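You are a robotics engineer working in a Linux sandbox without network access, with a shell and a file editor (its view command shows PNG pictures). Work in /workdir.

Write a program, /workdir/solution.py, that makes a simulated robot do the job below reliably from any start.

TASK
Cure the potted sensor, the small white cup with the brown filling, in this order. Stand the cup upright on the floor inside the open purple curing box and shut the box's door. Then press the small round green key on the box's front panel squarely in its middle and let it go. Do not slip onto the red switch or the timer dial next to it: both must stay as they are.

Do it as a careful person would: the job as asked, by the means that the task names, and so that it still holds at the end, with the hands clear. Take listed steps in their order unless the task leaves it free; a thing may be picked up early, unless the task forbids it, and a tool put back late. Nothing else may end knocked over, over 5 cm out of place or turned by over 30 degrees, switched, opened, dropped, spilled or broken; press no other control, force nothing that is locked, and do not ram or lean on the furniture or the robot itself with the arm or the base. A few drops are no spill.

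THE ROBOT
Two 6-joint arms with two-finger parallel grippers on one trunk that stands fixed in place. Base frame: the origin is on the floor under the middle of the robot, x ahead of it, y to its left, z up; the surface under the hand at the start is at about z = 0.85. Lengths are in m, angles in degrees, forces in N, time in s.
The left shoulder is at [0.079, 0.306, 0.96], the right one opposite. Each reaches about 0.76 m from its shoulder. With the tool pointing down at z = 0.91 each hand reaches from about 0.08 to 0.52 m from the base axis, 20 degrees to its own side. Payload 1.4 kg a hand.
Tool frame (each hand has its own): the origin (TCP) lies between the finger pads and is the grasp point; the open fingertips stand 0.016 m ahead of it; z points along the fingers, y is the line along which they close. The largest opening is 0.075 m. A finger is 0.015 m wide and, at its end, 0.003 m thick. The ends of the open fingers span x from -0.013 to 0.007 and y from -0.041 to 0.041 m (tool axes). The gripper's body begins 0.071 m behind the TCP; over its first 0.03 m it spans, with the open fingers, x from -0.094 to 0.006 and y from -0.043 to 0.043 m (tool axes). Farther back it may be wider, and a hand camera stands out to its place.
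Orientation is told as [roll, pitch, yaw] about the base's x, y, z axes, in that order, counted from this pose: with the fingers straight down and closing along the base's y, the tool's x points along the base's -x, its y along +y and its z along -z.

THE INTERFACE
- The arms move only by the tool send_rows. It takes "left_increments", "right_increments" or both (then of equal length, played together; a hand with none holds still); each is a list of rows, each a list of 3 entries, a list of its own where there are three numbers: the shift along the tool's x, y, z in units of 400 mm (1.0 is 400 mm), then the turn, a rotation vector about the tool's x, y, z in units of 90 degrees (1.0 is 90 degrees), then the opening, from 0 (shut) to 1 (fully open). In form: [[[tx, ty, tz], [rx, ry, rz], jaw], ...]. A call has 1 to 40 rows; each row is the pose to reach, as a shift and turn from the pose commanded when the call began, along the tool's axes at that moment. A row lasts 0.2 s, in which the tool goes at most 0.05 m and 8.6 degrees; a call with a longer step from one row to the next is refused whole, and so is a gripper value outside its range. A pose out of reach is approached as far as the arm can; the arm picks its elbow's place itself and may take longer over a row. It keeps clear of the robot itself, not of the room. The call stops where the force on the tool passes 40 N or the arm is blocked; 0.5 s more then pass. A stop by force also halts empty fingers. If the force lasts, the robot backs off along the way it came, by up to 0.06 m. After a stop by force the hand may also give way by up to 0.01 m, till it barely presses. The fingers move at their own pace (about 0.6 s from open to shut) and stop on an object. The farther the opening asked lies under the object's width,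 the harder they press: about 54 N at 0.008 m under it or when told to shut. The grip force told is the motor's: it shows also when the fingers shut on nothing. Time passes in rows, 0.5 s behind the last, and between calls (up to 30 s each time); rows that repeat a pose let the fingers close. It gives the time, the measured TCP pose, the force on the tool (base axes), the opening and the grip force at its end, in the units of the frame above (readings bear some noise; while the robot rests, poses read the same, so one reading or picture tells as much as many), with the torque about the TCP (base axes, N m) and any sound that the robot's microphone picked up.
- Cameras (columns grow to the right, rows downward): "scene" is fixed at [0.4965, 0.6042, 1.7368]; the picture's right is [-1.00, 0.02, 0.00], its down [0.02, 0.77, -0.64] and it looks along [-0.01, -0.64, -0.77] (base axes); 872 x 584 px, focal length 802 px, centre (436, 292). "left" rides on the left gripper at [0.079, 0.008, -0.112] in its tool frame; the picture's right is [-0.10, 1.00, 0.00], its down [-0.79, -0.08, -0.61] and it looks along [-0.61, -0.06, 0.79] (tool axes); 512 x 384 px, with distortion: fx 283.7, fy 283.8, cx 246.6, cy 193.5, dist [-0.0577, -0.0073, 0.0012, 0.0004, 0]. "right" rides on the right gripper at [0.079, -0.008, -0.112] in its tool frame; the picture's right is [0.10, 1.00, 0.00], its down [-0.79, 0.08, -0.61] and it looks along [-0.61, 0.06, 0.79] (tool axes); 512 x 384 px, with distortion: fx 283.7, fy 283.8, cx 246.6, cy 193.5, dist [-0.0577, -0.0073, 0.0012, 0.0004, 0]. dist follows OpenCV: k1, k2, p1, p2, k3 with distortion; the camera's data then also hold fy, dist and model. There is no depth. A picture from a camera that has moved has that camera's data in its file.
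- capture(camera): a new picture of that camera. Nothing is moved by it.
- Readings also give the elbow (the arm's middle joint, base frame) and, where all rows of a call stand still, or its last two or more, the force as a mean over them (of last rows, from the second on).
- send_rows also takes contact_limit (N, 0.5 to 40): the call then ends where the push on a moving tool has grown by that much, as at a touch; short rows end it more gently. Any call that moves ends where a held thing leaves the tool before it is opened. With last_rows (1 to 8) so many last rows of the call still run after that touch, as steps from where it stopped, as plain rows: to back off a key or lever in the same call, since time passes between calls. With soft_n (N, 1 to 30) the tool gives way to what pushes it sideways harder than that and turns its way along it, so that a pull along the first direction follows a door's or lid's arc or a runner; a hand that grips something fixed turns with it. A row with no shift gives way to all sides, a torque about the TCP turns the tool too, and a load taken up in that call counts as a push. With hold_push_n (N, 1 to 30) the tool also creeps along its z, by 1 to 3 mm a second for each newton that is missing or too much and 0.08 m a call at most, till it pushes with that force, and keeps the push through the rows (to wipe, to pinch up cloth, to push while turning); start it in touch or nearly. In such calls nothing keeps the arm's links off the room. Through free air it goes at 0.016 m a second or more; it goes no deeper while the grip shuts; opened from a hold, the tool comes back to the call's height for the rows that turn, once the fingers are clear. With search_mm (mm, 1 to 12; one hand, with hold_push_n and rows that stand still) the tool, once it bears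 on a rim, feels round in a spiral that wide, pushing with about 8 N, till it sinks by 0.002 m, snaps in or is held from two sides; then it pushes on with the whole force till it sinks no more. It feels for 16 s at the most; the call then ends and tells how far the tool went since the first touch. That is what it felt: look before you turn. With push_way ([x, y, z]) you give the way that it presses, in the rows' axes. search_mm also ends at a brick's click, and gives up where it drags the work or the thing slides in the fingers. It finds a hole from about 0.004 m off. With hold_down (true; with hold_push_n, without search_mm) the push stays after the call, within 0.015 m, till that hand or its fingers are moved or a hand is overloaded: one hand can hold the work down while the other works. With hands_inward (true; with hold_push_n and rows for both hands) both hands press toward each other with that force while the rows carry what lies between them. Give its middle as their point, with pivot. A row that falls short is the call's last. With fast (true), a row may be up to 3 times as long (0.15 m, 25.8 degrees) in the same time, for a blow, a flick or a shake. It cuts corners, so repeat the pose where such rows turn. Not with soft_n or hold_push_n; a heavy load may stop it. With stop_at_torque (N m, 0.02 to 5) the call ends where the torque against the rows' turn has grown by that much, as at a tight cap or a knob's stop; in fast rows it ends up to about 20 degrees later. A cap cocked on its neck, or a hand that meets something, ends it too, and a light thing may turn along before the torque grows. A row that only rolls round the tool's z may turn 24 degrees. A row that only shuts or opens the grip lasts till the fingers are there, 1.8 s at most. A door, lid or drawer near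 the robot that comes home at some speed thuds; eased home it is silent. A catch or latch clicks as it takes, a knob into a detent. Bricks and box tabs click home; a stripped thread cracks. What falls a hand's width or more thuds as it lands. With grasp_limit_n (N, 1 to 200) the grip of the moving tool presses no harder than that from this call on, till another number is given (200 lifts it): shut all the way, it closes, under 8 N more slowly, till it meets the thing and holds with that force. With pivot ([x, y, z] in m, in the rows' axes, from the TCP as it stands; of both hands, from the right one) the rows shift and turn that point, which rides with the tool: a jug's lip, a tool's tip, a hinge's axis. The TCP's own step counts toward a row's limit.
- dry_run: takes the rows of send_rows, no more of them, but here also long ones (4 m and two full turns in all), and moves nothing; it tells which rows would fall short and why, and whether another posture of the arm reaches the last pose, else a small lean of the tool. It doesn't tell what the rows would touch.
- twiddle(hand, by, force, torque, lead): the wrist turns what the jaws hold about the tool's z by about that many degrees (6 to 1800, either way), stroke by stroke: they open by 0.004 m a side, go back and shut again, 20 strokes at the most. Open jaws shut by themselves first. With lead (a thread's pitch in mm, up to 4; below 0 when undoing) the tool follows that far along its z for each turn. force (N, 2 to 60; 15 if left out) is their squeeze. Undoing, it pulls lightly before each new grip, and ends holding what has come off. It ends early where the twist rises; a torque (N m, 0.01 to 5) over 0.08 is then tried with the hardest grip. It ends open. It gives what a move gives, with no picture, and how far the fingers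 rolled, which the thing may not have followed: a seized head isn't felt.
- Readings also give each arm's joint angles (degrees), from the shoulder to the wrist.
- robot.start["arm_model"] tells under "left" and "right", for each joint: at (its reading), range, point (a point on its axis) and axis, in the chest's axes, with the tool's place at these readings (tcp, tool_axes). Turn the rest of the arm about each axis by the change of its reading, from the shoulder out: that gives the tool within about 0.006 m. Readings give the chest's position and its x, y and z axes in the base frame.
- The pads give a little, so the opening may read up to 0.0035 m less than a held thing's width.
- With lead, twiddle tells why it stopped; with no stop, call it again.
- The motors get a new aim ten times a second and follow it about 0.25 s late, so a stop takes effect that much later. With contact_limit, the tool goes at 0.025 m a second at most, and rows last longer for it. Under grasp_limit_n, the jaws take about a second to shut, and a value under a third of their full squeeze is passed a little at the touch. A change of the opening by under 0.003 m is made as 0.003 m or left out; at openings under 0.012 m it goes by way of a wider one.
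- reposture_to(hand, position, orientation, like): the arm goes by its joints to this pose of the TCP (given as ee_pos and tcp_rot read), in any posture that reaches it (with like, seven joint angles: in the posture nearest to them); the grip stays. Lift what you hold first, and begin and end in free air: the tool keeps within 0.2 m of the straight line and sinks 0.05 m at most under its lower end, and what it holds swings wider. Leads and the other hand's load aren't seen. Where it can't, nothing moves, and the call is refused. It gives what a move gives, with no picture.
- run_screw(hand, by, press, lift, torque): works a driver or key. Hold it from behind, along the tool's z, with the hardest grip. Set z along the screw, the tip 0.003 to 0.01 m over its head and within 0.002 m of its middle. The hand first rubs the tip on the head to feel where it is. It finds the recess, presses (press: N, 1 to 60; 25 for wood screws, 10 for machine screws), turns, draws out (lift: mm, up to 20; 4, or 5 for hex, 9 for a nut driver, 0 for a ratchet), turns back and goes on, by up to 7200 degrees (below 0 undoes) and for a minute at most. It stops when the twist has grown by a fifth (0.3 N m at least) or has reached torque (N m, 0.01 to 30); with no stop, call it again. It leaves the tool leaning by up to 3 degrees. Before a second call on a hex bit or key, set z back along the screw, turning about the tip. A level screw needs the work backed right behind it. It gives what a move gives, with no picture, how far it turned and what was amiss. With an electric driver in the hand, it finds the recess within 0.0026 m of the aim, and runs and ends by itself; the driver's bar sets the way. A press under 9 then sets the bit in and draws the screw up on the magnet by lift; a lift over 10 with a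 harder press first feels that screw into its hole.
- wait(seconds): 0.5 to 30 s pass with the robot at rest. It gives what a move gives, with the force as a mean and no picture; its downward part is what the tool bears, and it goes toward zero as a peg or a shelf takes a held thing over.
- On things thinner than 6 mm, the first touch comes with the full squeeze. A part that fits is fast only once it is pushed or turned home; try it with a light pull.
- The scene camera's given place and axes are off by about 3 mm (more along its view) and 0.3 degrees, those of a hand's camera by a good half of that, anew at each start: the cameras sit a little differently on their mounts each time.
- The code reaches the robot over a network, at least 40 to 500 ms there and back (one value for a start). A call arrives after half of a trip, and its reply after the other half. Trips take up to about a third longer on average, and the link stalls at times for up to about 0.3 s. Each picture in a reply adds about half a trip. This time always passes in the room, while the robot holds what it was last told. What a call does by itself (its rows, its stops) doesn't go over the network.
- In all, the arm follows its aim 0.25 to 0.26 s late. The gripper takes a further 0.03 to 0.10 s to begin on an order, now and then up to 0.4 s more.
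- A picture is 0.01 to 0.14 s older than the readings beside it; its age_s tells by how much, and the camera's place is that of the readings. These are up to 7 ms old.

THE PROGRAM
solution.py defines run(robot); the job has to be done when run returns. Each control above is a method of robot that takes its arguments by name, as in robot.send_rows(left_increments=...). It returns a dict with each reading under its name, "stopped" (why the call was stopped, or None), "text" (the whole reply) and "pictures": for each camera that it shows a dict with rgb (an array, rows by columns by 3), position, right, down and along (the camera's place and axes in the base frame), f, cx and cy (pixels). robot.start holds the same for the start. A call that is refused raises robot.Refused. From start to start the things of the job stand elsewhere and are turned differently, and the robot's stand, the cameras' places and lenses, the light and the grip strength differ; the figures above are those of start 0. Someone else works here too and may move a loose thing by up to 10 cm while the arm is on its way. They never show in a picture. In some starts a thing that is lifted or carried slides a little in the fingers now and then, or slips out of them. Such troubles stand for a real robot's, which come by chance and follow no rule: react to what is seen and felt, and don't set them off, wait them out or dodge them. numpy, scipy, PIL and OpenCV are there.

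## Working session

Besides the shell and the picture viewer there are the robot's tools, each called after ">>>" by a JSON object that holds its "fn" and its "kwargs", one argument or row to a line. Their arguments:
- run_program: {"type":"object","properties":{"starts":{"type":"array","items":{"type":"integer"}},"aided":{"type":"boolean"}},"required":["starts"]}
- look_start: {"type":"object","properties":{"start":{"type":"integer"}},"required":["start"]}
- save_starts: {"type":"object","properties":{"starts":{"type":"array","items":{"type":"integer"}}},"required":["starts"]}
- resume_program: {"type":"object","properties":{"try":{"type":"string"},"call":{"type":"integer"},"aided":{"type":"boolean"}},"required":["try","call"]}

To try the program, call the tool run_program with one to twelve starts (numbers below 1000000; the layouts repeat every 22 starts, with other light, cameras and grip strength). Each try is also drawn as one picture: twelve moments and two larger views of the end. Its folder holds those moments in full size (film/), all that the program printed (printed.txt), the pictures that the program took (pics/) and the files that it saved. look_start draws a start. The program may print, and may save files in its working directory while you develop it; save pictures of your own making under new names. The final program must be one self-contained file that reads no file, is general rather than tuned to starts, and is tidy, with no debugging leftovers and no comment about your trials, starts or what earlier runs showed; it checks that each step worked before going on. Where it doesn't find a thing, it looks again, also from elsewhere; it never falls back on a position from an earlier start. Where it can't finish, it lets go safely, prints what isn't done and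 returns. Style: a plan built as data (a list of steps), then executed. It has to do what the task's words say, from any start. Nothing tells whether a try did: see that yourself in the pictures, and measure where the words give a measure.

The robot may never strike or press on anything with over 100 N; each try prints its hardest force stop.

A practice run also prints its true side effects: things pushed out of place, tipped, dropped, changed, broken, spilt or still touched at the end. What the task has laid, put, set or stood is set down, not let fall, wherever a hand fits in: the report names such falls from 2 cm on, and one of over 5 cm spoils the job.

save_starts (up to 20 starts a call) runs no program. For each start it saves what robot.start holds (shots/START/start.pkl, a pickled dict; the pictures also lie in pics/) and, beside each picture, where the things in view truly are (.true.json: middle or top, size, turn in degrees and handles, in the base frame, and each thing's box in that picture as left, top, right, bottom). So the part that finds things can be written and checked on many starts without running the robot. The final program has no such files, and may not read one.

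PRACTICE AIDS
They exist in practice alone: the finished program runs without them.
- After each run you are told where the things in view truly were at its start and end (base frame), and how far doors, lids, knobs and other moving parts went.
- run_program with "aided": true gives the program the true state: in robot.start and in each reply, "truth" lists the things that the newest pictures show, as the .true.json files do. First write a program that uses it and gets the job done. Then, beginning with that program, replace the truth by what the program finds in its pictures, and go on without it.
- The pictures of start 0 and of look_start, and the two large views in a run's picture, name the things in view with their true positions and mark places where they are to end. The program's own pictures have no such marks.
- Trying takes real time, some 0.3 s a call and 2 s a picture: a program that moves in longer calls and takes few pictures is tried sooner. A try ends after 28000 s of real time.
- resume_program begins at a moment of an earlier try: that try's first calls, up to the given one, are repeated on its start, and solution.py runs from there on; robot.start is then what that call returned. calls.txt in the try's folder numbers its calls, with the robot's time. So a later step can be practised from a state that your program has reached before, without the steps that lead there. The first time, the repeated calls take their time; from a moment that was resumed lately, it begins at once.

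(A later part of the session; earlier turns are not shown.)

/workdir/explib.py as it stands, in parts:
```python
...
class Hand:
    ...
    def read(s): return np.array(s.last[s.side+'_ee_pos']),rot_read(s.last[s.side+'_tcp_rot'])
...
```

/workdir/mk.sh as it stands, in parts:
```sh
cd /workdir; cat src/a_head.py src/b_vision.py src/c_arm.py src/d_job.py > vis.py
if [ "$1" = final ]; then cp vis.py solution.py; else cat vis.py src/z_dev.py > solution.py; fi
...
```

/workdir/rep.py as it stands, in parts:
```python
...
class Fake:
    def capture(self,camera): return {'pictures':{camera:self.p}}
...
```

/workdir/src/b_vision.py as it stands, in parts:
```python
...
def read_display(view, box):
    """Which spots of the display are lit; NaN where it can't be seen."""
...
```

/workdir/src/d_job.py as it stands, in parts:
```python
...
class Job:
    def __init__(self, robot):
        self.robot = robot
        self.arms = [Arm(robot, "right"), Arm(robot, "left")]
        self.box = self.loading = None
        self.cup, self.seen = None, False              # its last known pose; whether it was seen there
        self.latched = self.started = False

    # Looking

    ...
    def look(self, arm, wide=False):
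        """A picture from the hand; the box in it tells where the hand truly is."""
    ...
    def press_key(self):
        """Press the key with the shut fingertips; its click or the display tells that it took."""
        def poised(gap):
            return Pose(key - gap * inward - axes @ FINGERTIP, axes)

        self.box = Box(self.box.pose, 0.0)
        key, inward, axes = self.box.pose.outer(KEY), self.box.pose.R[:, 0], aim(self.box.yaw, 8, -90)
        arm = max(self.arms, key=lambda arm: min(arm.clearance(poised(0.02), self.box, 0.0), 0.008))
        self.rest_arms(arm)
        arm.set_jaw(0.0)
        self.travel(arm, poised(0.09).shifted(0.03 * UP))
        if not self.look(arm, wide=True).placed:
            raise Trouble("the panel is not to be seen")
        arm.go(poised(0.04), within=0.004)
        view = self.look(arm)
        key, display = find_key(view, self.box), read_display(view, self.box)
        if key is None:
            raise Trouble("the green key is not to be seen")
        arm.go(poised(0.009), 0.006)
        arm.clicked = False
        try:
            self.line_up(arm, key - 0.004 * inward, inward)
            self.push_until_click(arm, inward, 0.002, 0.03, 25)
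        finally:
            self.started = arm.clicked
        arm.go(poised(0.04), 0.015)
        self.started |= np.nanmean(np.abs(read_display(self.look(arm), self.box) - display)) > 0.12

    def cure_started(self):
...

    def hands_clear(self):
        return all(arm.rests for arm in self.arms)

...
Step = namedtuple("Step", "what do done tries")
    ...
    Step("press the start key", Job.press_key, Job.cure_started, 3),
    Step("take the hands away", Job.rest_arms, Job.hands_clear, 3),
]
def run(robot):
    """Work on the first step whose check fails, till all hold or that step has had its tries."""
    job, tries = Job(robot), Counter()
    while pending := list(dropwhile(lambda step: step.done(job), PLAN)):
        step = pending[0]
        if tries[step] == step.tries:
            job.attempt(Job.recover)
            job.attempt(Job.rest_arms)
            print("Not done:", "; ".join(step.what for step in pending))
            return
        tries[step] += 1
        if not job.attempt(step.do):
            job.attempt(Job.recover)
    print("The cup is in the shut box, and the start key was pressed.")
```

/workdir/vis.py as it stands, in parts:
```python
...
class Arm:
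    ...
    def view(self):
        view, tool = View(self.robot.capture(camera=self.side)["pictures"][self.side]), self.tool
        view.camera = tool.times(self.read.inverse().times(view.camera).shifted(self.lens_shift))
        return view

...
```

View /workdir/v/a.png

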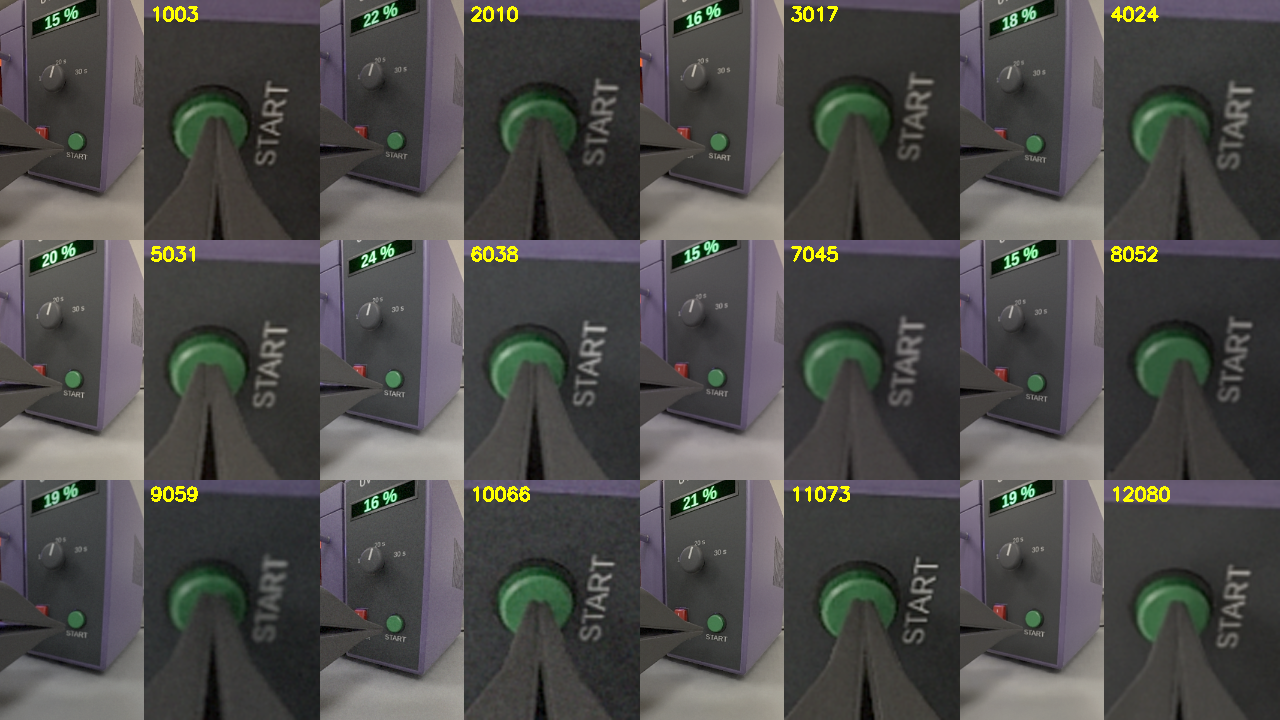

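View /workdir/v/b.png

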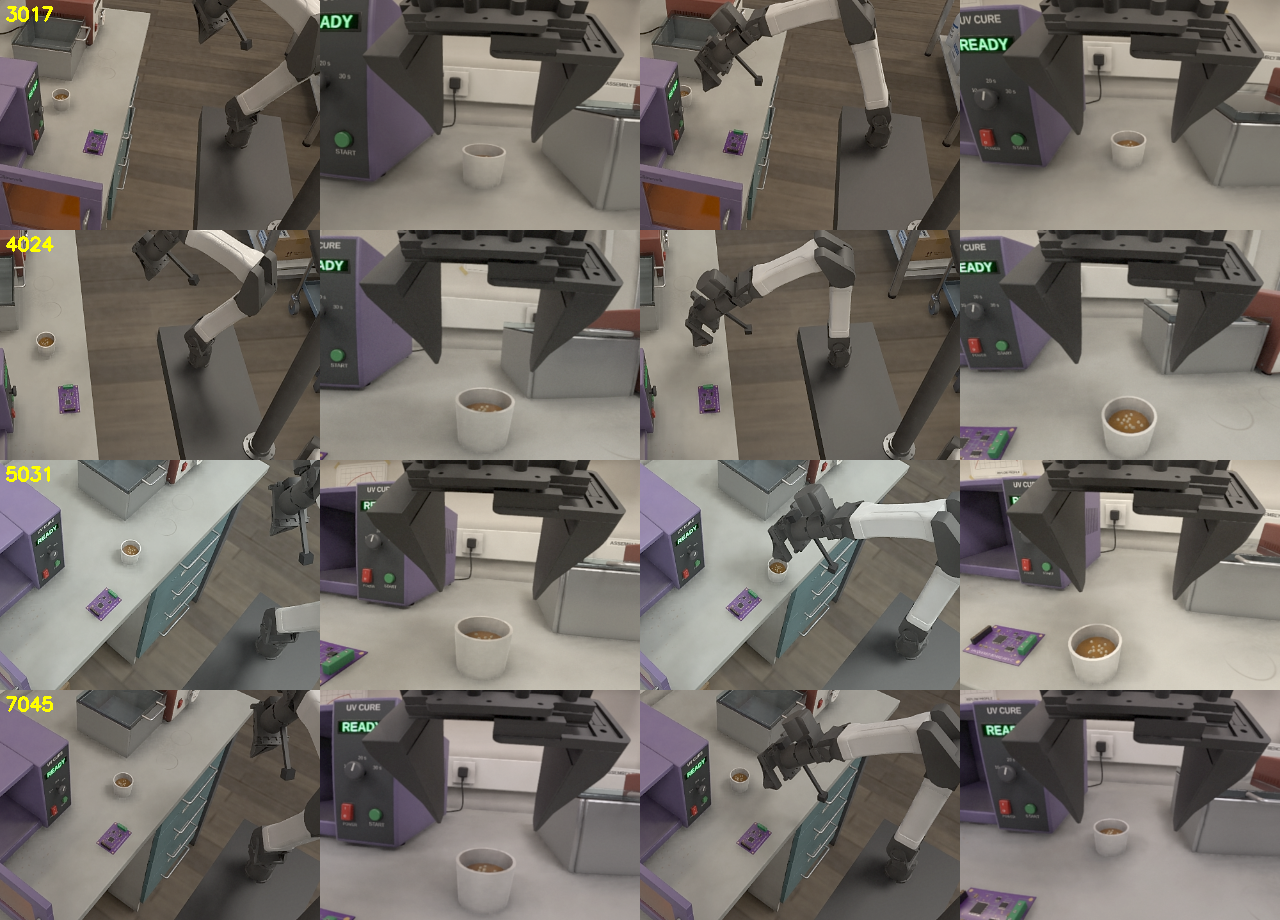

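```bash
cd /workdir; tail -5 runs/020_start1003/calls.txt; cat > solution.py <<'EOF'
import numpy as np, cv2
def run(robot):
    ims = []
    for k in range(12):
        r = robot.wait(seconds=2.5)
        c = robot.capture(camera="right")
        print(r["clock"], r.get("heard"), c.get("heard"))
        ims.append(cv2.resize(np.rot90(c["pictures"]["right"]["rgb"], -1), (192, 256)))
    cv2.imwrite("cure.png", np.vstack([np.hstack(ims[:6]), np.hstack(ims[6:])])[:, :, ::-1])
EOF
```

```text
87 157.8 s send_rows
88 158.7 s send_rows
89 160.4 s send_rows
90 160.6 s capture
91 166.4 s send_rows
```

>>> {"fn": "resume_program", "kwargs": {
  "try": "020_start1003",
  "call": 90
}}

```text
start 1003: the program ran to its end; ended at 200 s after 24 calls; force stops 0; side effects: none; picture: runs/021_start1003/film.png
truly, at the start (base frame, m): potted sensor cup middle [0.565, -0.27, 0.873], turned -45.0 degrees; curing box floor top [0.76, 0.018, 0.885], turned -90.0 degrees; curing box door middle [0.504, 0.143, 0.976], turned to 90.0 degrees (shut 0.0, open 110.0); curing box start key middle [0.63, -0.177, 0.912], slid to -0.0 (shut 0.0, open 0.003); curing box power switch middle [0.628, -0.13, 0.912], turned to 7.0 degrees (shut -7.0, open 7.0); curing box timer dial middle [0.619, -0.155, 0.978], turned to 20.0 degrees (shut -70.0, open 70.0); loaded board middle [0.48, 0.27, 0.851], turned -90.0 degrees; lacquered board middle [0.47, -0.2, 0.856], turned -90.0 degrees; reflow oven start key middle [0.568, 0.43, 1.03], slid to -0.0 (shut 0.0, open 0.003); reflow oven profile dial middle [0.557, 0.51, 1.015], turned to -70.0 degrees (shut -70.0, open 70.0); reflow oven drawer middle [0.621, 0.56, 0.909], slid to 0.0 (shut 0.0, open 0.23); vacuum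 chamber lid middle [0.718, -0.57, 0.97], turned to -0.0 degrees (shut 0.0, open 100.0)
truly, at the end (base frame, m): curing box door middle [0.639, 0.022, 0.976], turned to 0.0 degrees (shut 0.0, open 110.0); curing box start key middle [0.63, -0.177, 0.912], slid to -0.0 (shut 0.0, open 0.003); curing box power switch middle [0.628, -0.13, 0.912], turned to 7.0 degrees (shut -7.0, open 7.0); curing box timer dial middle [0.619, -0.155, 0.978], turned to 20.0 degrees (shut -70.0, open 70.0); lacquered board middle [0.47, -0.2, 0.856], turned -90.0 degrees; uv curing box middle [0.771, -0.03, 0.97], turned -90.0 degrees; reflow oven profile dial middle [0.557, 0.51, 1.015], turned to -70.0 degrees (shut -70.0, open 70.0); reflow oven start key middle [0.568, 0.43, 1.03], slid to -0.0 (shut 0.0, open 0.003); loaded board middle [0.48, 0.27, 0.851], turned -90.0 degrees; vacuum chamber lid middle [0.718, -0.57, 0.97], turned to -0.0 degrees (shut 0.0, open 100.0); uv curing box cord middle [0.996, -0.203, 0.881]; reflow oven drawer middle [0.621, 0.56, 0.909], slid to 0.0 (shut 0.0, open 0.23)
truly, parts that move: curing box door turns from 0 (shut) to 110 (open) degrees: 90 at the start, 0 to 90 on the way, 0 at the end; curing box start key slides from 0 (shut) to 3 (open) mm: -0 at the start, -0 to 3 on the way, -0 at the end; curing box power switch turns from -7 (shut) to 7 (open) degrees: 7 at the start, 7 to 7 on the way, 7 at the end; curing box timer dial turns from -70 (shut) to 70 (open) degrees: 20 at the start, 20 to 20 on the way, 20 at the end; reflow oven start key slides from 0 (shut) to 3 (open) mm: -0 at the start, -0 to -0 on the way, -0 at the end; reflow oven profile dial turns from -70 (shut) to 70 (open) degrees: -70 at the start, -70 to -70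 on the way, -70 at the end; reflow oven drawer slides from 0 (shut) to 230 (open) mm: 0 at the start, 0 to 0 on the way, 0 at the end; vacuum chamber lid turns from 0 (shut) to 100 (open) degrees: -0 at the start, -0 to -0 on the way, -0 at the end
163.7 None None
167.0 None None
170.2 None None
173.5 None None
176.8 None None
180.0 None None
183.3 None None
186.6 None None
189.8 None None
193.1 None None
196.3 None None
199.6 None None
```

View /workdir/runs/021_start1003/cure.png

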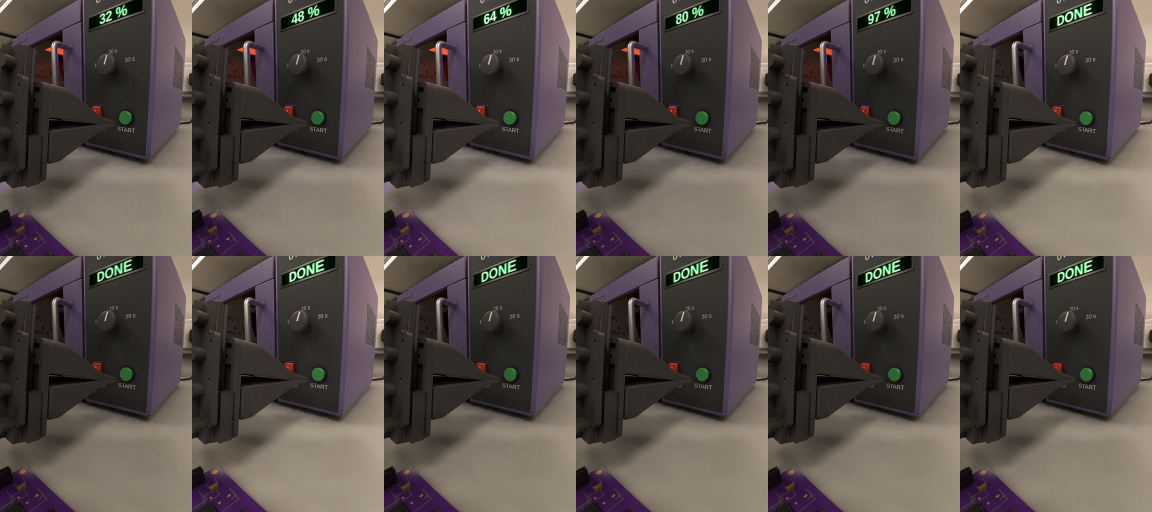

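```bash
cd /workdir; cp final_candidate.py solution.py
```

```text
(no output)
```

```bash
cd /workdir; python3 - <<'EOF'
def sub(p, a, b):
    s = open(p).read(); assert s.count(a) == 1, (p, a, s.count(a)); open(p, 'w').write(s.replace(a, b))
j='src/d_job.py'
sub(j, '''        self.latched = self.started = False
''', '''        self.latched = self.started = False
        self.counting = []                             # whether the display changed, wait by wait
''')
sub(j, '''        self.started |= np.nanmean(np.abs(read_display(self.look(arm), self.box) - display)) > 0.12
''', '''        self.started |= display_change(display, self.look(arm), self.box) > 0.12
''')
sub(j, '''    def hands_clear(self):
''', '''    def watch_cure(self):
        """Wait a while, and see whether the display still counts."""
        arm = min(self.arms, key=lambda arm: arm.rests)
        display = read_display(arm.view(), self.box)
        self.robot.wait(seconds=5)
        self.counting.append(display_change(display, arm.view(), self.box) > 0.02)

    def cure_over(self):
        return self.counting[-2:] == [True, False]

    def hands_clear(self):
''')
sub(j, '''    Step("take the hands away"''', '''    Step("see the cure run to its end", Job.watch_cure, Job.cure_over, 9),
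    Step("take the hands away"''')
sub(j, 'print("The cup is in the shut box, and the start key was pressed.")', 'print("The cup is in the shut box, the start key was pressed and the cure has run.")')
s=open('src/b_vision.py').read().rstrip('\n')
open('src/b_vision.py','w').write(s+'''


def display_change(before, view, box):
    return np.nanmean(np.abs(read_display(view, box) - before))

''')
EOF
sh mk.sh; sed -n '/^def display_change/,/^UPPER_ARM/p' solution.py
```

```text
def display_change(before, view, box):
    return np.nanmean(np.abs(read_display(view, box) - before))

# -------------------------------------------------------------------------------------- arms

UPPER_ARM, FOREARM, WRIST_LINK, SHOULDER_OFFSET = 0.264, 0.2522, 0.0741, 0.02
```

>>> {"fn": "run_program", "kwargs": {
  "starts": [94,95,97,100,102,107]
}}

```text
start 94: the program ran to its end; ended at 190 s after 105 calls; force stops 0; side effects: none; picture: runs/022_start94/film.png
truly, at the start (base frame, m): potted sensor cup middle [0.59, -0.399, 0.873], turned -118.0 degrees; curing box door middle [0.504, 0.143, 0.976], turned to 90.0 degrees (shut 0.0, open 110.0); curing box start key middle [0.63, -0.177, 0.912], slid to -0.0 (shut 0.0, open 0.003); curing box power switch middle [0.628, -0.13, 0.912], turned to 7.0 degrees (shut -7.0, open 7.0); curing box timer dial middle [0.619, -0.155, 0.978], turned to 20.0 degrees (shut -70.0, open 70.0); loaded board middle [0.48, 0.27, 0.851], turned -90.0 degrees; reflow oven start key middle [0.568, 0.43, 1.03], slid to -0.0 (shut 0.0, open 0.003); vacuum chamber pump switch middle [0.586, -0.725, 0.91], turned to -7.0 degrees (shut -7.0, open 7.0); reflow oven drawer middle [0.621, 0.56, 0.909], slid to 0.0 (shut 0.0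, open 0.23); lacquered board middle [0.47, -0.2, 0.856], turned -90.0 degrees; power boards drawer middle [0.638, -0.68, 0.665], slid to 0.0 (shut 0.0, open 0.425); vacuum chamber lid middle [0.718, -0.57, 0.97], turned to -0.0 degrees (shut 0.0, open 100.0)
truly, at the end (base frame, m): curing box door middle [0.639, 0.022, 0.976], turned to 0.0 degrees (shut 0.0, open 110.0); curing box start key middle [0.63, -0.177, 0.912], slid to -0.0 (shut 0.0, open 0.003); curing box power switch middle [0.628, -0.13, 0.912], turned to 7.0 degrees (shut -7.0, open 7.0); curing box timer dial middle [0.619, -0.155, 0.978], turned to 20.0 degrees (shut -70.0, open 70.0); reflow oven start key middle [0.568, 0.43, 1.03], slid to -0.0 (shut 0.0, open 0.003); loaded board middle [0.48, 0.27, 0.851], turned -90.0 degrees; lacquered board middle [0.47, -0.2, 0.856], turned -90.0 degrees; reflow oven drawer middle [0.621, 0.56, 0.909], slid to 0.0 (shut 0.0, open 0.23)
truly, parts that move: curing box door turns from 0 (shut) to 110 (open) degrees: 90 at the start, 0 to 90 on the way, 0 at the end; curing box start key slides from 0 (shut) to 3 (open) mm: -0 at the start, -0 to 3 on the way, -0 at the end; curing box power switch turns from -7 (shut) to 7 (open) degrees: 7 at the start, 7 to 7 on the way, 7 at the end; curing box timer dial turns from -70 (shut) to 70 (open) degrees: 20 at the start, 20 to 20 on the way, 20 at the end; reflow oven start key slides from 0 (shut) to 3 (open) mm: -0 at the start, -0 to -0 on the way, -0 at the end; vacuum chamber pump switch turns from -7 (shut) to 7 (open) degrees: -7 at the start, -7 to -7 on the way, -7 at the end; reflow oven drawer slides from 0 (shut) to 230 (open) mm: 0 at the start, 0 to 0 on the way, 0 at the end; power boards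 drawer slides from 0 (shut) to 425 (open) mm: 0 at the start, 0 to 0 on the way, 0 at the end
The cup is in the shut box, the start key was pressed and the cure has run.

start 95: the program ran to its end; ended at 620 s after 383 calls; force stops 0; side effects: none; picture: runs/022_start95/film.png
truly, at the start (base frame, m): potted sensor cup middle [0.465, -0.334, 0.873], turned 134.0 degrees; curing box floor top [0.76, 0.018, 0.885], turned -90.0 degrees; curing box door middle [0.504, 0.143, 0.976], turned to 90.0 degrees (shut 0.0, open 110.0); curing box start key middle [0.63, -0.177, 0.912], slid to -0.0 (shut 0.0, open 0.003); curing box power switch middle [0.628, -0.13, 0.912], turned to 7.0 degrees (shut -7.0, open 7.0); curing box timer dial middle [0.619, -0.155, 0.978], turned to 20.0 degrees (shut -70.0, open 70.0); loaded board middle [0.48, 0.27, 0.851], turned -90.0 degrees; vacuum chamber pump switch middle [0.586, -0.725, 0.91], turned to -7.0 degrees (shut -7.0, open 7.0); reflow oven drawer middle [0.621, 0.56, 0.909], slid to 0.0 (shut 0.0, open 0.23); lacquered board middle [0.47, -0.2, 0.856], turned -90.0 degrees; power boards drawer middle [0.638, -0.68, 0.665], slid to 0.0 (shut 0.0, open 0.425); vacuum chamber lid middle [0.718, -0.57, 0.97], turned to -0.0 degrees (shut 0.0, open 100.0)
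truly, at the end (base frame, m): curing box door middle [0.639, 0.022, 0.976], turned to 0.0 degrees (shut 0.0, open 110.0); curing box start key middle [0.63, -0.177, 0.912], slid to -0.0 (shut 0.0, open 0.003); curing box power switch middle [0.628, -0.13, 0.912], turned to 7.0 degrees (shut -7.0, open 7.0); curing box timer dial middle [0.619, -0.155, 0.978], turned to 20.0 degrees (shut -70.0, open 70.0); reflow oven profile dial middle [0.557, 0.51, 1.015], turned to -70.0 degrees (shut -70.0, open 70.0); reflow oven start key middle [0.568, 0.43, 1.03], slid to -0.0 (shut 0.0, open 0.003); loaded board middle [0.48, 0.27, 0.851], turned -90.0 degrees; lacquered board middle [0.47, -0.2, 0.856], turned -90.0 degrees; reflow oven drawer middle [0.621, 0.56, 0.909], slid to 0.0 (shut 0.0, open 0.23); reflow oven power switch middle [0.566, 0.725, 1.03], turned to -7.0 degrees (shut -7.0, open 7.0)
truly, parts that move: curing box door turns from 0 (shut) to 110 (open) degrees: 90 at the start, 0 to 90 on the way, 0 at the end; curing box start key slides from 0 (shut) to 3 (open) mm: -0 at the start, -0 to 3 on the way, -0 at the end; curing box power switch turns from -7 (shut) to 7 (open) degrees: 7 at the start, 7 to 7 on the way, 7 at the end; curing box timer dial turns from -70 (shut) to 70 (open) degrees: 20 at the start, 20 to 20 on the way, 20 at the end; vacuum chamber pump switch turns from -7 (shut) to 7 (open) degrees: -7 at the start, -7 to -7 on the way, -7 at the end; reflow oven drawer slides from 0 (shut) to 230 (open) mm: 0 at the start, 0 to 0 on the way, 0 at the end; power boards drawer slides from 0 (shut) to 425 (open) mm: 0 at the start, 0 to 0 on the way, 0 at the end; vacuum chamber lid turns from 0 (shut) to 100 (open) degrees: -0 at the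 start, -0 to -0 on the way, -0 at the end
Trouble: no upright cup is to be seen
Trouble: no upright cup is to be seen
Trouble: no upright cup is to be seen
Trouble: no upright cup is to be seen
Trouble: no upright cup is to be seen
Trouble: no upright cup is to be seen
Trouble: no upright cup is to be seen
Trouble: no upright cup is to be seen
Trouble: no upright cup is to be seen
Trouble: no upright cup is to be seen
Trouble: no upright cup is to be seen
Trouble: no upright cup is to be seen
Trouble: the cup is not in front of the hand
The cup is in the shut box, the start key was pressed and the cure has run.

start 97: the program ran to its end; ended at 235 s after 117 calls; force stops 0; side effects: none; picture: runs/022_start97/film.png
truly, at the start (base frame, m): potted sensor cup middle [0.446, -0.565, 0.873], turned -154.0 degrees; curing box floor top [0.762, -0.454, 0.885], turned -135.0 degrees; curing box door middle [0.669, -0.185, 0.976], turned to 90.0 degrees (shut 0.0, open 110.0); curing box start key middle [0.532, -0.5, 0.912], slid to -0.0 (shut 0.0, open 0.003); curing box power switch middle [0.564, -0.465, 0.912], turned to 7.0 degrees (shut -7.0, open 7.0); curing box timer dial middle [0.54, -0.476, 0.978], turned to 20.0 degrees (shut -70.0, open 70.0); vacuum chamber pump switch middle [0.114, -0.856, 0.91], turned to -7.0 degrees (shut -7.0, open 7.0); vacuum chamber lid middle [0.317, -0.84, 0.97], turned to -0.0 degrees (shut 0.0, open 100.0); lacquered board middle [0.403, -0.403, 0.856], turned -135.0 degrees; power boards drawer middle [0.182, -0.861, 0.665], slid to 0.0 (shut 0.0, open 0.425); vacuum chamber middle [0.245, -0.902, 0.944], turned -135.0 degrees; vacuum chamber vent valve middle [0.106, -0.955, 1.046], turned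 to 0.0 degrees (shut 0.0, open 90.0); scrap drawer middle [0.182, -0.861, 0.5], slid to 0.0 (shut 0.0, open 0.425)
truly, at the end (base frame, m): curing box door middle [0.68, -0.366, 0.976], turned to 0.0 degrees (shut 0.0, open 110.0); curing box start key middle [0.532, -0.5, 0.912], slid to -0.0 (shut 0.0, open 0.003); curing box power switch middle [0.564, -0.465, 0.912], turned to 7.0 degrees (shut -7.0, open 7.0); curing box timer dial middle [0.54, -0.476, 0.978], turned to 20.0 degrees (shut -70.0, open 70.0); lacquered board middle [0.403, -0.403, 0.856], turned -135.0 degrees; vacuum chamber lid middle [0.317, -0.84, 0.97], turned to -0.0 degrees (shut 0.0, open 100.0); vacuum chamber pump switch middle [0.114, -0.856, 0.91], turned to -7.0 degrees (shut -7.0, open 7.0)
truly, parts that move: curing box door turns from 0 (shut) to 110 (open) degrees: 90 at the start, 0 to 90 on the way, 0 at the end; curing box start key slides from 0 (shut) to 3 (open) mm: -0 at the start, -0 to 3 on the way, -0 at the end; curing box power switch turns from -7 (shut) to 7 (open) degrees: 7 at the start, 7 to 7 on the way, 7 at the end; curing box timer dial turns from -70 (shut) to 70 (open) degrees: 20 at the start, 20 to 20 on the way, 20 at the end; vacuum chamber pump switch turns from -7 (shut) to 7 (open) degrees: -7 at the start, -7 to -7 on the way, -7 at the end; vacuum chamber lid turns from 0 (shut) to 100 (open) degrees: -0 at the start, -0 to -0 on the way, -0 at the end; power boards drawer slides from 0 (shut) to 425 (open) mm: 0 at the start, 0 to 0 on the way, 0 at the end; vacuum chamber vent valve turns from 0 (shut) to 90 (open) degrees: 0 at the start, 0 to 0 on the way, 0 at the end
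The cup is in the shut box, the start key was pressed and the cure has run.

start 100: the program ran to its end; ended at 195 s after 107 calls; force stops 0; side effects: none; picture: runs/022_start100/film.png
truly, at the start (base frame, m): potted sensor cup middle [0.573, -0.296, 0.873], turned -27.0 degrees; curing box door middle [0.504, 0.143, 0.976], turned to 90.0 degrees (shut 0.0, open 110.0); curing box start key middle [0.63, -0.177, 0.912], slid to -0.0 (shut 0.0, open 0.003); curing box power switch middle [0.628, -0.13, 0.912], turned to 7.0 degrees (shut -7.0, open 7.0); curing box timer dial middle [0.619, -0.155, 0.978], turned to 20.0 degrees (shut -70.0, open 70.0); loaded board middle [0.48, 0.27, 0.851], turned -90.0 degrees; lacquered board middle [0.47, -0.2, 0.856], turned -90.0 degrees; reflow oven start key middle [0.568, 0.43, 1.03], slid to -0.0 (shut 0.0, open 0.003); reflow oven profile dial middle [0.557, 0.51, 1.015], turned to -70.0 degrees (shut -70.0, open 70.0); reflow oven drawer middle [0.621, 0.56, 0.909], slid to 0.0 (shut 0.0, open 0.23); vacuum chamber lid middle [0.718, -0.57, 0.97], turned to -0.0 degrees (shut 0.0, open 100.0)
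truly, at the end (base frame, m): curing box door middle [0.639, 0.022, 0.976], turned to 0.0 degrees (shut 0.0, open 110.0); curing box start key middle [0.63, -0.177, 0.912], slid to -0.0 (shut 0.0, open 0.003); curing box power switch middle [0.628, -0.13, 0.912], turned to 7.0 degrees (shut -7.0, open 7.0); curing box timer dial middle [0.619, -0.155, 0.978], turned to 20.0 degrees (shut -70.0, open 70.0); reflow oven profile dial middle [0.557, 0.51, 1.015], turned to -70.0 degrees (shut -70.0, open 70.0); reflow oven start key middle [0.568, 0.43, 1.03], slid to -0.0 (shut 0.0, open 0.003); loaded board middle [0.48, 0.27, 0.851], turned -90.0 degrees; lacquered board middle [0.47, -0.2, 0.856], turned -90.0 degrees; reflow oven drawer middle [0.621, 0.56, 0.909], slid to 0.0 (shut 0.0, open 0.23)
truly, parts that move: curing box door turns from 0 (shut) to 110 (open) degrees: 90 at the start, -0 to 90 on the way, 0 at the end; curing box start key slides from 0 (shut) to 3 (open) mm: -0 at the start, -0 to 2.4 on the way, -0 at the end; curing box power switch turns from -7 (shut) to 7 (open) degrees: 7 at the start, 7 to 7 on the way, 7 at the end; curing box timer dial turns from -70 (shut) to 70 (open) degrees: 20 at the start, 20 to 20 on the way, 20 at the end; reflow oven start key slides from 0 (shut) to 3 (open) mm: -0 at the start, -0 to -0 on the way, -0 at the end; reflow oven profile dial turns from -70 (shut) to 70 (open) degrees: -70 at the start, -70 to -70 on the way, -70 at the end; reflow oven drawer slides from 0 (shut) to 230 (open) mm: 0 at the start, 0 to 0 on the way, 0 at the end; vacuum chamber lid turns from 0 (shut) to 100 (open) degrees: -0 at the start, -0 to -0 on the way, -0 at the end
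The cup is in the shut box, the start key was pressed and the cure has run.

start 102: the program ran to its end; ended at 210 s after 111 calls; force stops 0; side effects: none; picture: runs/022_start102/film.png
truly, at the start (base frame, m): potted sensor cup middle [0.527, -0.238, 0.873], turned -48.0 degrees; curing box floor top [0.71, 0.068, 0.885], turned -90.0 degrees; curing box door middle [0.454, 0.193, 0.976], turned to 90.0 degrees (shut 0.0, open 110.0); curing box start key middle [0.58, -0.127, 0.912], slid to -0.0 (shut 0.0, open 0.003); curing box power switch middle [0.578, -0.08, 0.912], turned to 7.0 degrees (shut -7.0, open 7.0); curing box timer dial middle [0.569, -0.105, 0.978], turned to 20.0 degrees (shut -70.0, open 70.0); loaded board middle [0.43, 0.32, 0.851], turned -90.0 degrees; lacquered board middle [0.42, -0.15, 0.856], turned -90.0 degrees; reflow oven start key middle [0.518, 0.48, 1.03], slid to -0.0 (shut 0.0, open 0.003); reflow oven profile dial middle [0.507, 0.56, 1.015], turned to -70.0 degrees (shut -70.0, open 70.0); reflow oven drawer middle [0.571, 0.61, 0.909], slid to 0.0 (shut 0.0, open 0.23); vacuum chamber lid middle [0.668, -0.52, 0.97], turned to -0.0 degrees (shut 0.0, open 100.0); power boards drawer middle [0.588, -0.63, 0.665], slid to 0.0 (shut 0.0, open 0.425); reflow oven middle [0.7, 0.61, 0.99], turned -90.0 degrees
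truly, at the end (base frame, m): curing box door middle [0.589, 0.072, 0.976], turned to 0.0 degrees (shut 0.0, open 110.0); curing box start key middle [0.58, -0.127, 0.912], slid to -0.0 (shut 0.0, open 0.003); curing box power switch middle [0.578, -0.08, 0.912], turned to 7.0 degrees (shut -7.0, open 7.0); curing box timer dial middle [0.569, -0.105, 0.978], turned to 20.0 degrees (shut -70.0, open 70.0); reflow oven start key middle [0.518, 0.48, 1.03], slid to -0.0 (shut 0.0, open 0.003); reflow oven profile dial middle [0.507, 0.56, 1.015], turned to -70.0 degrees (shut -70.0, open 70.0); loaded board middle [0.43, 0.32, 0.851], turned -90.0 degrees; lacquered board middle [0.42, -0.15, 0.856], turned -90.0 degrees; vacuum chamber pump switch middle [0.536, -0.675, 0.91], turned to -7.0 degrees (shut -7.0, open 7.0); reflow oven drawer middle [0.571, 0.61, 0.909], slid to 0.0 (shut 0.0, open 0.23)
truly, parts that move: curing box door turns from 0 (shut) to 110 (open) degrees: 90 at the start, 0 to 90 on the way, 0 at the end; curing box start key slides from 0 (shut) to 3 (open) mm: -0 at the start, -0 to 3 on the way, -0 at the end; curing box power switch turns from -7 (shut) to 7 (open) degrees: 7 at the start, 7 to 7 on the way, 7 at the end; curing box timer dial turns from -70 (shut) to 70 (open) degrees: 20 at the start, 20 to 20 on the way, 20 at the end; reflow oven start key slides from 0 (shut) to 3 (open) mm: -0 at the start, -0 to -0 on the way, -0 at the end; reflow oven profile dial turns from -70 (shut) to 70 (open) degrees: -70 at the start, -70 to -70 on the way, -70 at the end; reflow oven drawer slides from 0 (shut) to 230 (open) mm: 0 at the start, 0 to 0 on the way, 0 at the end; vacuum chamber lid turns from 0 (shut) to 100 (open) degrees: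 -0 at the start, -0 to -0 on the way, -0 at the end
The cup is in the shut box, the start key was pressed and the cure has run.

start 107: the program ran to its end; ended at 236 s after 107 calls; force stops 0; side effects: none; picture: runs/022_start107/film.png
truly, at the start (base frame, m): potted sensor cup middle [0.597, -0.263, 0.873], turned 174.0 degrees; curing box floor top [0.76, 0.018, 0.885], turned -90.0 degrees; curing box door middle [0.504, 0.143, 0.976], turned to 90.0 degrees (shut 0.0, open 110.0); curing box start key middle [0.63, -0.177, 0.912], slid to -0.0 (shut 0.0, open 0.003); curing box power switch middle [0.628, -0.13, 0.912], turned to 7.0 degrees (shut -7.0, open 7.0); curing box timer dial middle [0.619, -0.155, 0.978], turned to 20.0 degrees (shut -70.0, open 70.0); loaded board middle [0.48, 0.27, 0.851], turned -90.0 degrees; lacquered board middle [0.47, -0.2, 0.856], turned -90.0 degrees; reflow oven start key middle [0.568, 0.43, 1.03], slid to -0.0 (shut 0.0, open 0.003); reflow oven profile dial middle [0.557, 0.51, 1.015], turned to -70.0 degrees (shut -70.0, open 70.0); reflow oven drawer middle [0.621, 0.56, 0.909], slid to 0.0 (shut 0.0, open 0.23); vacuum chamber lid middle [0.718, -0.57, 0.97], turned to -0.0 degrees (shut 0.0, open 100.0)
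truly, at the end (base frame, m): curing box door middle [0.639, 0.022, 0.976], turned to 0.0 degrees (shut 0.0, open 110.0); curing box start key middle [0.63, -0.177, 0.912], slid to -0.0 (shut 0.0, open 0.003); curing box power switch middle [0.628, -0.13, 0.912], turned to 7.0 degrees (shut -7.0, open 7.0); curing box timer dial middle [0.619, -0.155, 0.978], turned to 20.0 degrees (shut -70.0, open 70.0); reflow oven profile dial middle [0.557, 0.51, 1.015], turned to -70.0 degrees (shut -70.0, open 70.0); reflow oven start key middle [0.568, 0.43, 1.03], slid to -0.0 (shut 0.0, open 0.003); loaded board middle [0.48, 0.27, 0.851], turned -90.0 degrees; lacquered board middle [0.47, -0.2, 0.856], turned -90.0 degrees; reflow oven drawer middle [0.621, 0.56, 0.909], slid to 0.0 (shut 0.0, open 0.23)
truly, parts that move: curing box door turns from 0 (shut) to 110 (open) degrees: 90 at the start, 0 to 90 on the way, 0 at the end; curing box start key slides from 0 (shut) to 3 (open) mm: -0 at the start, -0 to 3 on the way, -0 at the end; curing box power switch turns from -7 (shut) to 7 (open) degrees: 7 at the start, 7 to 7 on the way, 7 at the end; curing box timer dial turns from -70 (shut) to 70 (open) degrees: 20 at the start, 20 to 20 on the way, 20 at the end; reflow oven start key slides from 0 (shut) to 3 (open) mm: -0 at the start, -0 to -0 on the way, -0 at the end; reflow oven profile dial turns from -70 (shut) to 70 (open) degrees: -70 at the start, -70 to -70 on the way, -70 at the end; reflow oven drawer slides from 0 (shut) to 230 (open) mm: 0 at the start, 0 to 0 on the way, 0 at the end; vacuum chamber lid turns from 0 (shut) to 100 (open) degrees: -0 at the start, -0 to -0 on the way, -0 at the end
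Trouble: the cup is not in front of the hand
The cup is in the shut box, the start key was pressed and the cure has run.
```

```bash
cd /workdir; for s in 94 95 97 100 102 107; do echo $s $(grep "display" runs/022_start$s/log.txt | awk '{print $NF}' | tail -n +2 | tr '\n' ' '); done; grep -v flaws runs/022_start95/log.txt | grep -vE "^  [rl] " | sed -n '1,42p' | cut -c1-140; ls runs/022_start95/pics | grep png | head -24 | tr '\n' ' '
```

```text
94 0.158 0.013 0.030 0.016 0.024 0.006 0.088 0.010 0.013
95 0.158 0.013 0.011 0.009 0.011 0.008 0.077 0.006 0.011
97 0.173 0.006 0.011 0.006 0.010 0.006 0.092 0.004 0.005
100 0.175 0.020 0.024 0.008 0.024 0.007 0.106 0.003 0.005
102 0.162 0.010 0.012 0.022 0.027 0.013 0.085 0.007 0.031 0.012 0.024 0.009 0.010
107 0.158 0.005 0.023 0.018 0.021 0.099 0.007
survey t=0
  fit 1  Fin 79 0.94 shift [-1.3  1.1 -0.5]
  fit 2  Fin 75 0.89 shift [ 0.5 -0.1  0.2]
  fit 3  Fin 64 0.76 shift [-0.2 -1.8 -1.3]
  fit 4  Fin 67 0.80 shift [ 0.4 -0.3  0. ]
  fit 5 scene Box 682 0.65 p [632.5 151.7 848.6] yaw 0.2 door 89.3
  fit 5 scene Box 682 0.65 p [632.5 151.7 848.6] yaw 0.2 door 89.3
  fit 5 scene Box 684 0.65 p [632.4 151.6 848.7] yaw 0.2 door 89.3
  fit 5 scene Box 683 0.65 p [632.5 151.7 848.6] yaw 0.2 door 89.3
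  fit 5 scene Box 681 0.65 p [631.4 151.1 849.5] yaw 0.2 door 89.2
  fit 6 scene Box 667 0.63 p [632.1 151.4 848.8] yaw 0.2 door 89.4
  fit 6 scene Box 667 0.63 p [632.1 151.4 848.8] yaw 0.2 door 89.4
  fit 6 scene Box 667 0.63 p [632.  151.4 848.8] yaw 0.2 door 89.4
  fit 6 scene Box 666 0.63 p [632.1 151.4 848.8] yaw 0.2 door 89.4
  fit 6 scene Box 662 0.63 p [631.1 150.9 849.6] yaw 0.2 door 89.3
plan_loading t=27
   -> right [0.068, -0.15, 20.195, 27.0]
sight_cup t=27
search_cup t=27
  fit 11  Cup 41 0.39 at [-276.3   58.2   26.5] moved [ 12.3 -15.7 -18.5] lean 1.5
  fit 14  Cup 33 0.34 at [-154.   -46.6   56.3] moved [-11.   -3.6  11.3] lean 1.1
  fit 15  Cup 70 0.66 at [-173.  -495.1   40.7] moved [ 2.3  3.3 -4.3] lean 1.4
TROUBLE no upright cup is to be seen
recover t=57
measure_door t=57
  fit 17 scene Box 668 0.63 p [633.5 151.9 847.2] yaw 0.1 door 89.6
sight_cup t=57
search_cup t=57
  fit 22  Cup 56 0.53 at [-308.6   75.2   66.9] moved [-20.2   1.9  21.9] lean 0.5
  fit 25  Cup 37 0.35 at [-144.4  -49.3   46.2] moved [-2.  -6.8  1.2] lean 0.6
  fit 26  Cup 70 0.66 at [-171.8 -502.    37.4] moved [ 3.  -3.1 -7.6] lean 0.9
TROUBLE no upright cup is to be seen
recover t=90
measure_door t=90
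  fit 28 scene Box 661 0.63 p [634.  152.  846.7] yaw 0.1 door 89.6
sight_cup t=90
search_cup t=90
  fit 33  Cup 49 0.46 at [-306.8   88.6   61.1] moved [-18.3  14.9  16.1] lean 0.9
  fit 36  Cup 32 0.33 at [-153.3  -45.5   53.8] moved [-10.1  -3.6   8.8] lean 0.5
  fit 37  Cup 64 0.60 at [-171.6 -503.9   36.4] moved [ 4.9 -5.5 -8.6] lean 1.4
TROUBLE no upright cup is to be seen
recover t=122
000_left.png 000_right.png 000_scene.png 002_right.png 005_right.png 007_left.png 010_left.png 011_scene.png 017_scene.png 018_scene.png 019_scene.png 021_right.png 024_right.png 026_right.png 029_scene.png 031_left.png 034_left.png 036_left.png 039_scene.png 040_scene.png 041_scene.png 044_scene.png 046_right.png 049_right.png 
```

View /workdir/runs/022_start95/pics/000_scene.png

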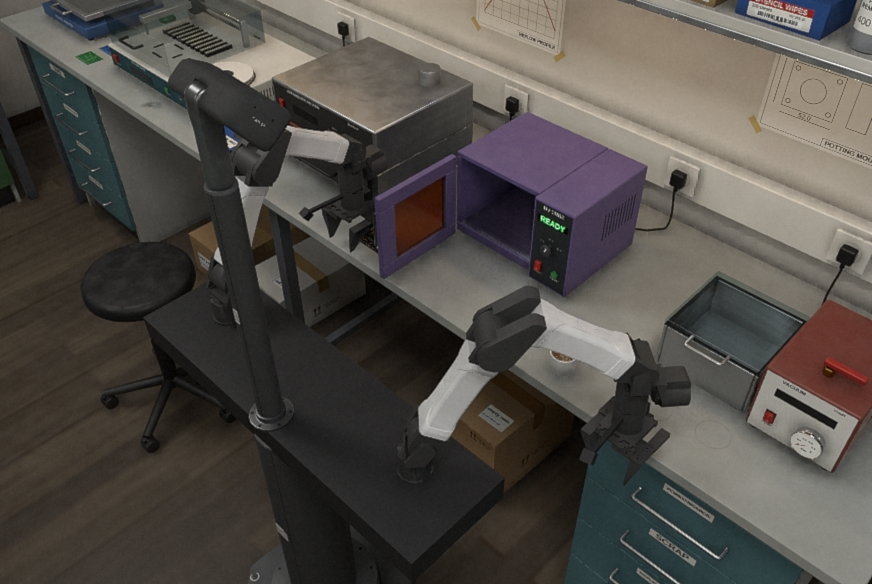

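```bash
cd /workdir; python3 - <<'EOF'
import cv2, numpy as np
d='runs/022_start95/pics/'
def load(p): return (255 * (cv2.imread(d+p+'.png') / 255) ** 0.8).astype(np.uint8)
ims=[load(p)[220:500,400:773] if 'scene' in p else load(p) for p in '018_scene 021_right 024_right 026_right 029_scene 031_left 034_left 036_left 039_scene'.split()]
ims=[cv2.resize(i,(426,320)) for i in ims]
cv2.imwrite('v/a.png',np.vstack([np.hstack(ims[i:i+3]) for i in (0,3,6)]))
EOF
grep -v flaws runs/022_start95/log.txt | grep -vE "^  [rl] " | grep -vE "scene Box" | awk '/t=39[0-9]|t=4[0-9][0-9]/{f=1} f' | head -24 | cut -c1-130
```

```text
recover t=412
measure_door t=412
sight_cup t=412
search_cup t=412
  fit 143  Cup 43 0.41 at [-276.3   53.1   31.1] moved [ 11.2 -21.9 -13.9] lean 1.6
  fit 146  Cup 36 0.34 at [-149.8  -46.5   54.1] moved [-7.5 -4.4  9.1] lean 0.5
  fit 146  Cup 35 0.33 at [ 92.6 -93.1  80.8] moved [16.  -5.7  0.8] lean 1.3
  fit 147  Cup 74 0.70 at [-171.4 -499.7   39.1] moved [ 5.  -1.  -5.9] lean 0.7
take_bearings t=446
  fit 148  Box 436 0.91 shift [-6.4  3.5  6.6] rot [ 0.  -2.6 -0.9] door 90.2
  fit 149  Box 434 0.91 shift [ 0.1 -0.1  0.1] rot [0. 0. 0.] door 90.1
  fit 150  Box 240 0.97 shift [1.8 3.5 2.4] rot [ 1.3 -0.4 -0. ] door 89.6
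  fit 150  Cup 99 0.93 at [-168.6 -481.6   44. ] moved [ 1.7 -0.  -1. ] lean 0.9
  fit 150  Cup 16 0.28 at [-279.8 -406.1   68.5] moved [-5.7 -8.4 23.5] lean 0.3
fetch_cup t=455
grasp t=455
  fit 151  Box 268 0.93 shift [-2.7 -2.6  0.4] rot [-0.3  0.  -0.3] door 89.6
  fit 151  Cup 20 0.19 at [-180.2 -480.2   66.5] moved [-11.7   1.4  22.5] lean 1.9
TROUBLE the cup is not in front of the hand
recover t=458
measure_door t=458
sight_cup t=458
  fit 153  Box 228 0.97 shift [ 2.7  1.2 -0.3] rot [ 0.2 -0.1 -0. ] door 89.3
  fit 153  Cup 102 0.96 at [-108.8 -473.4   44.5] moved [-1.1 -0.1 -0.5] lean 0.7
```

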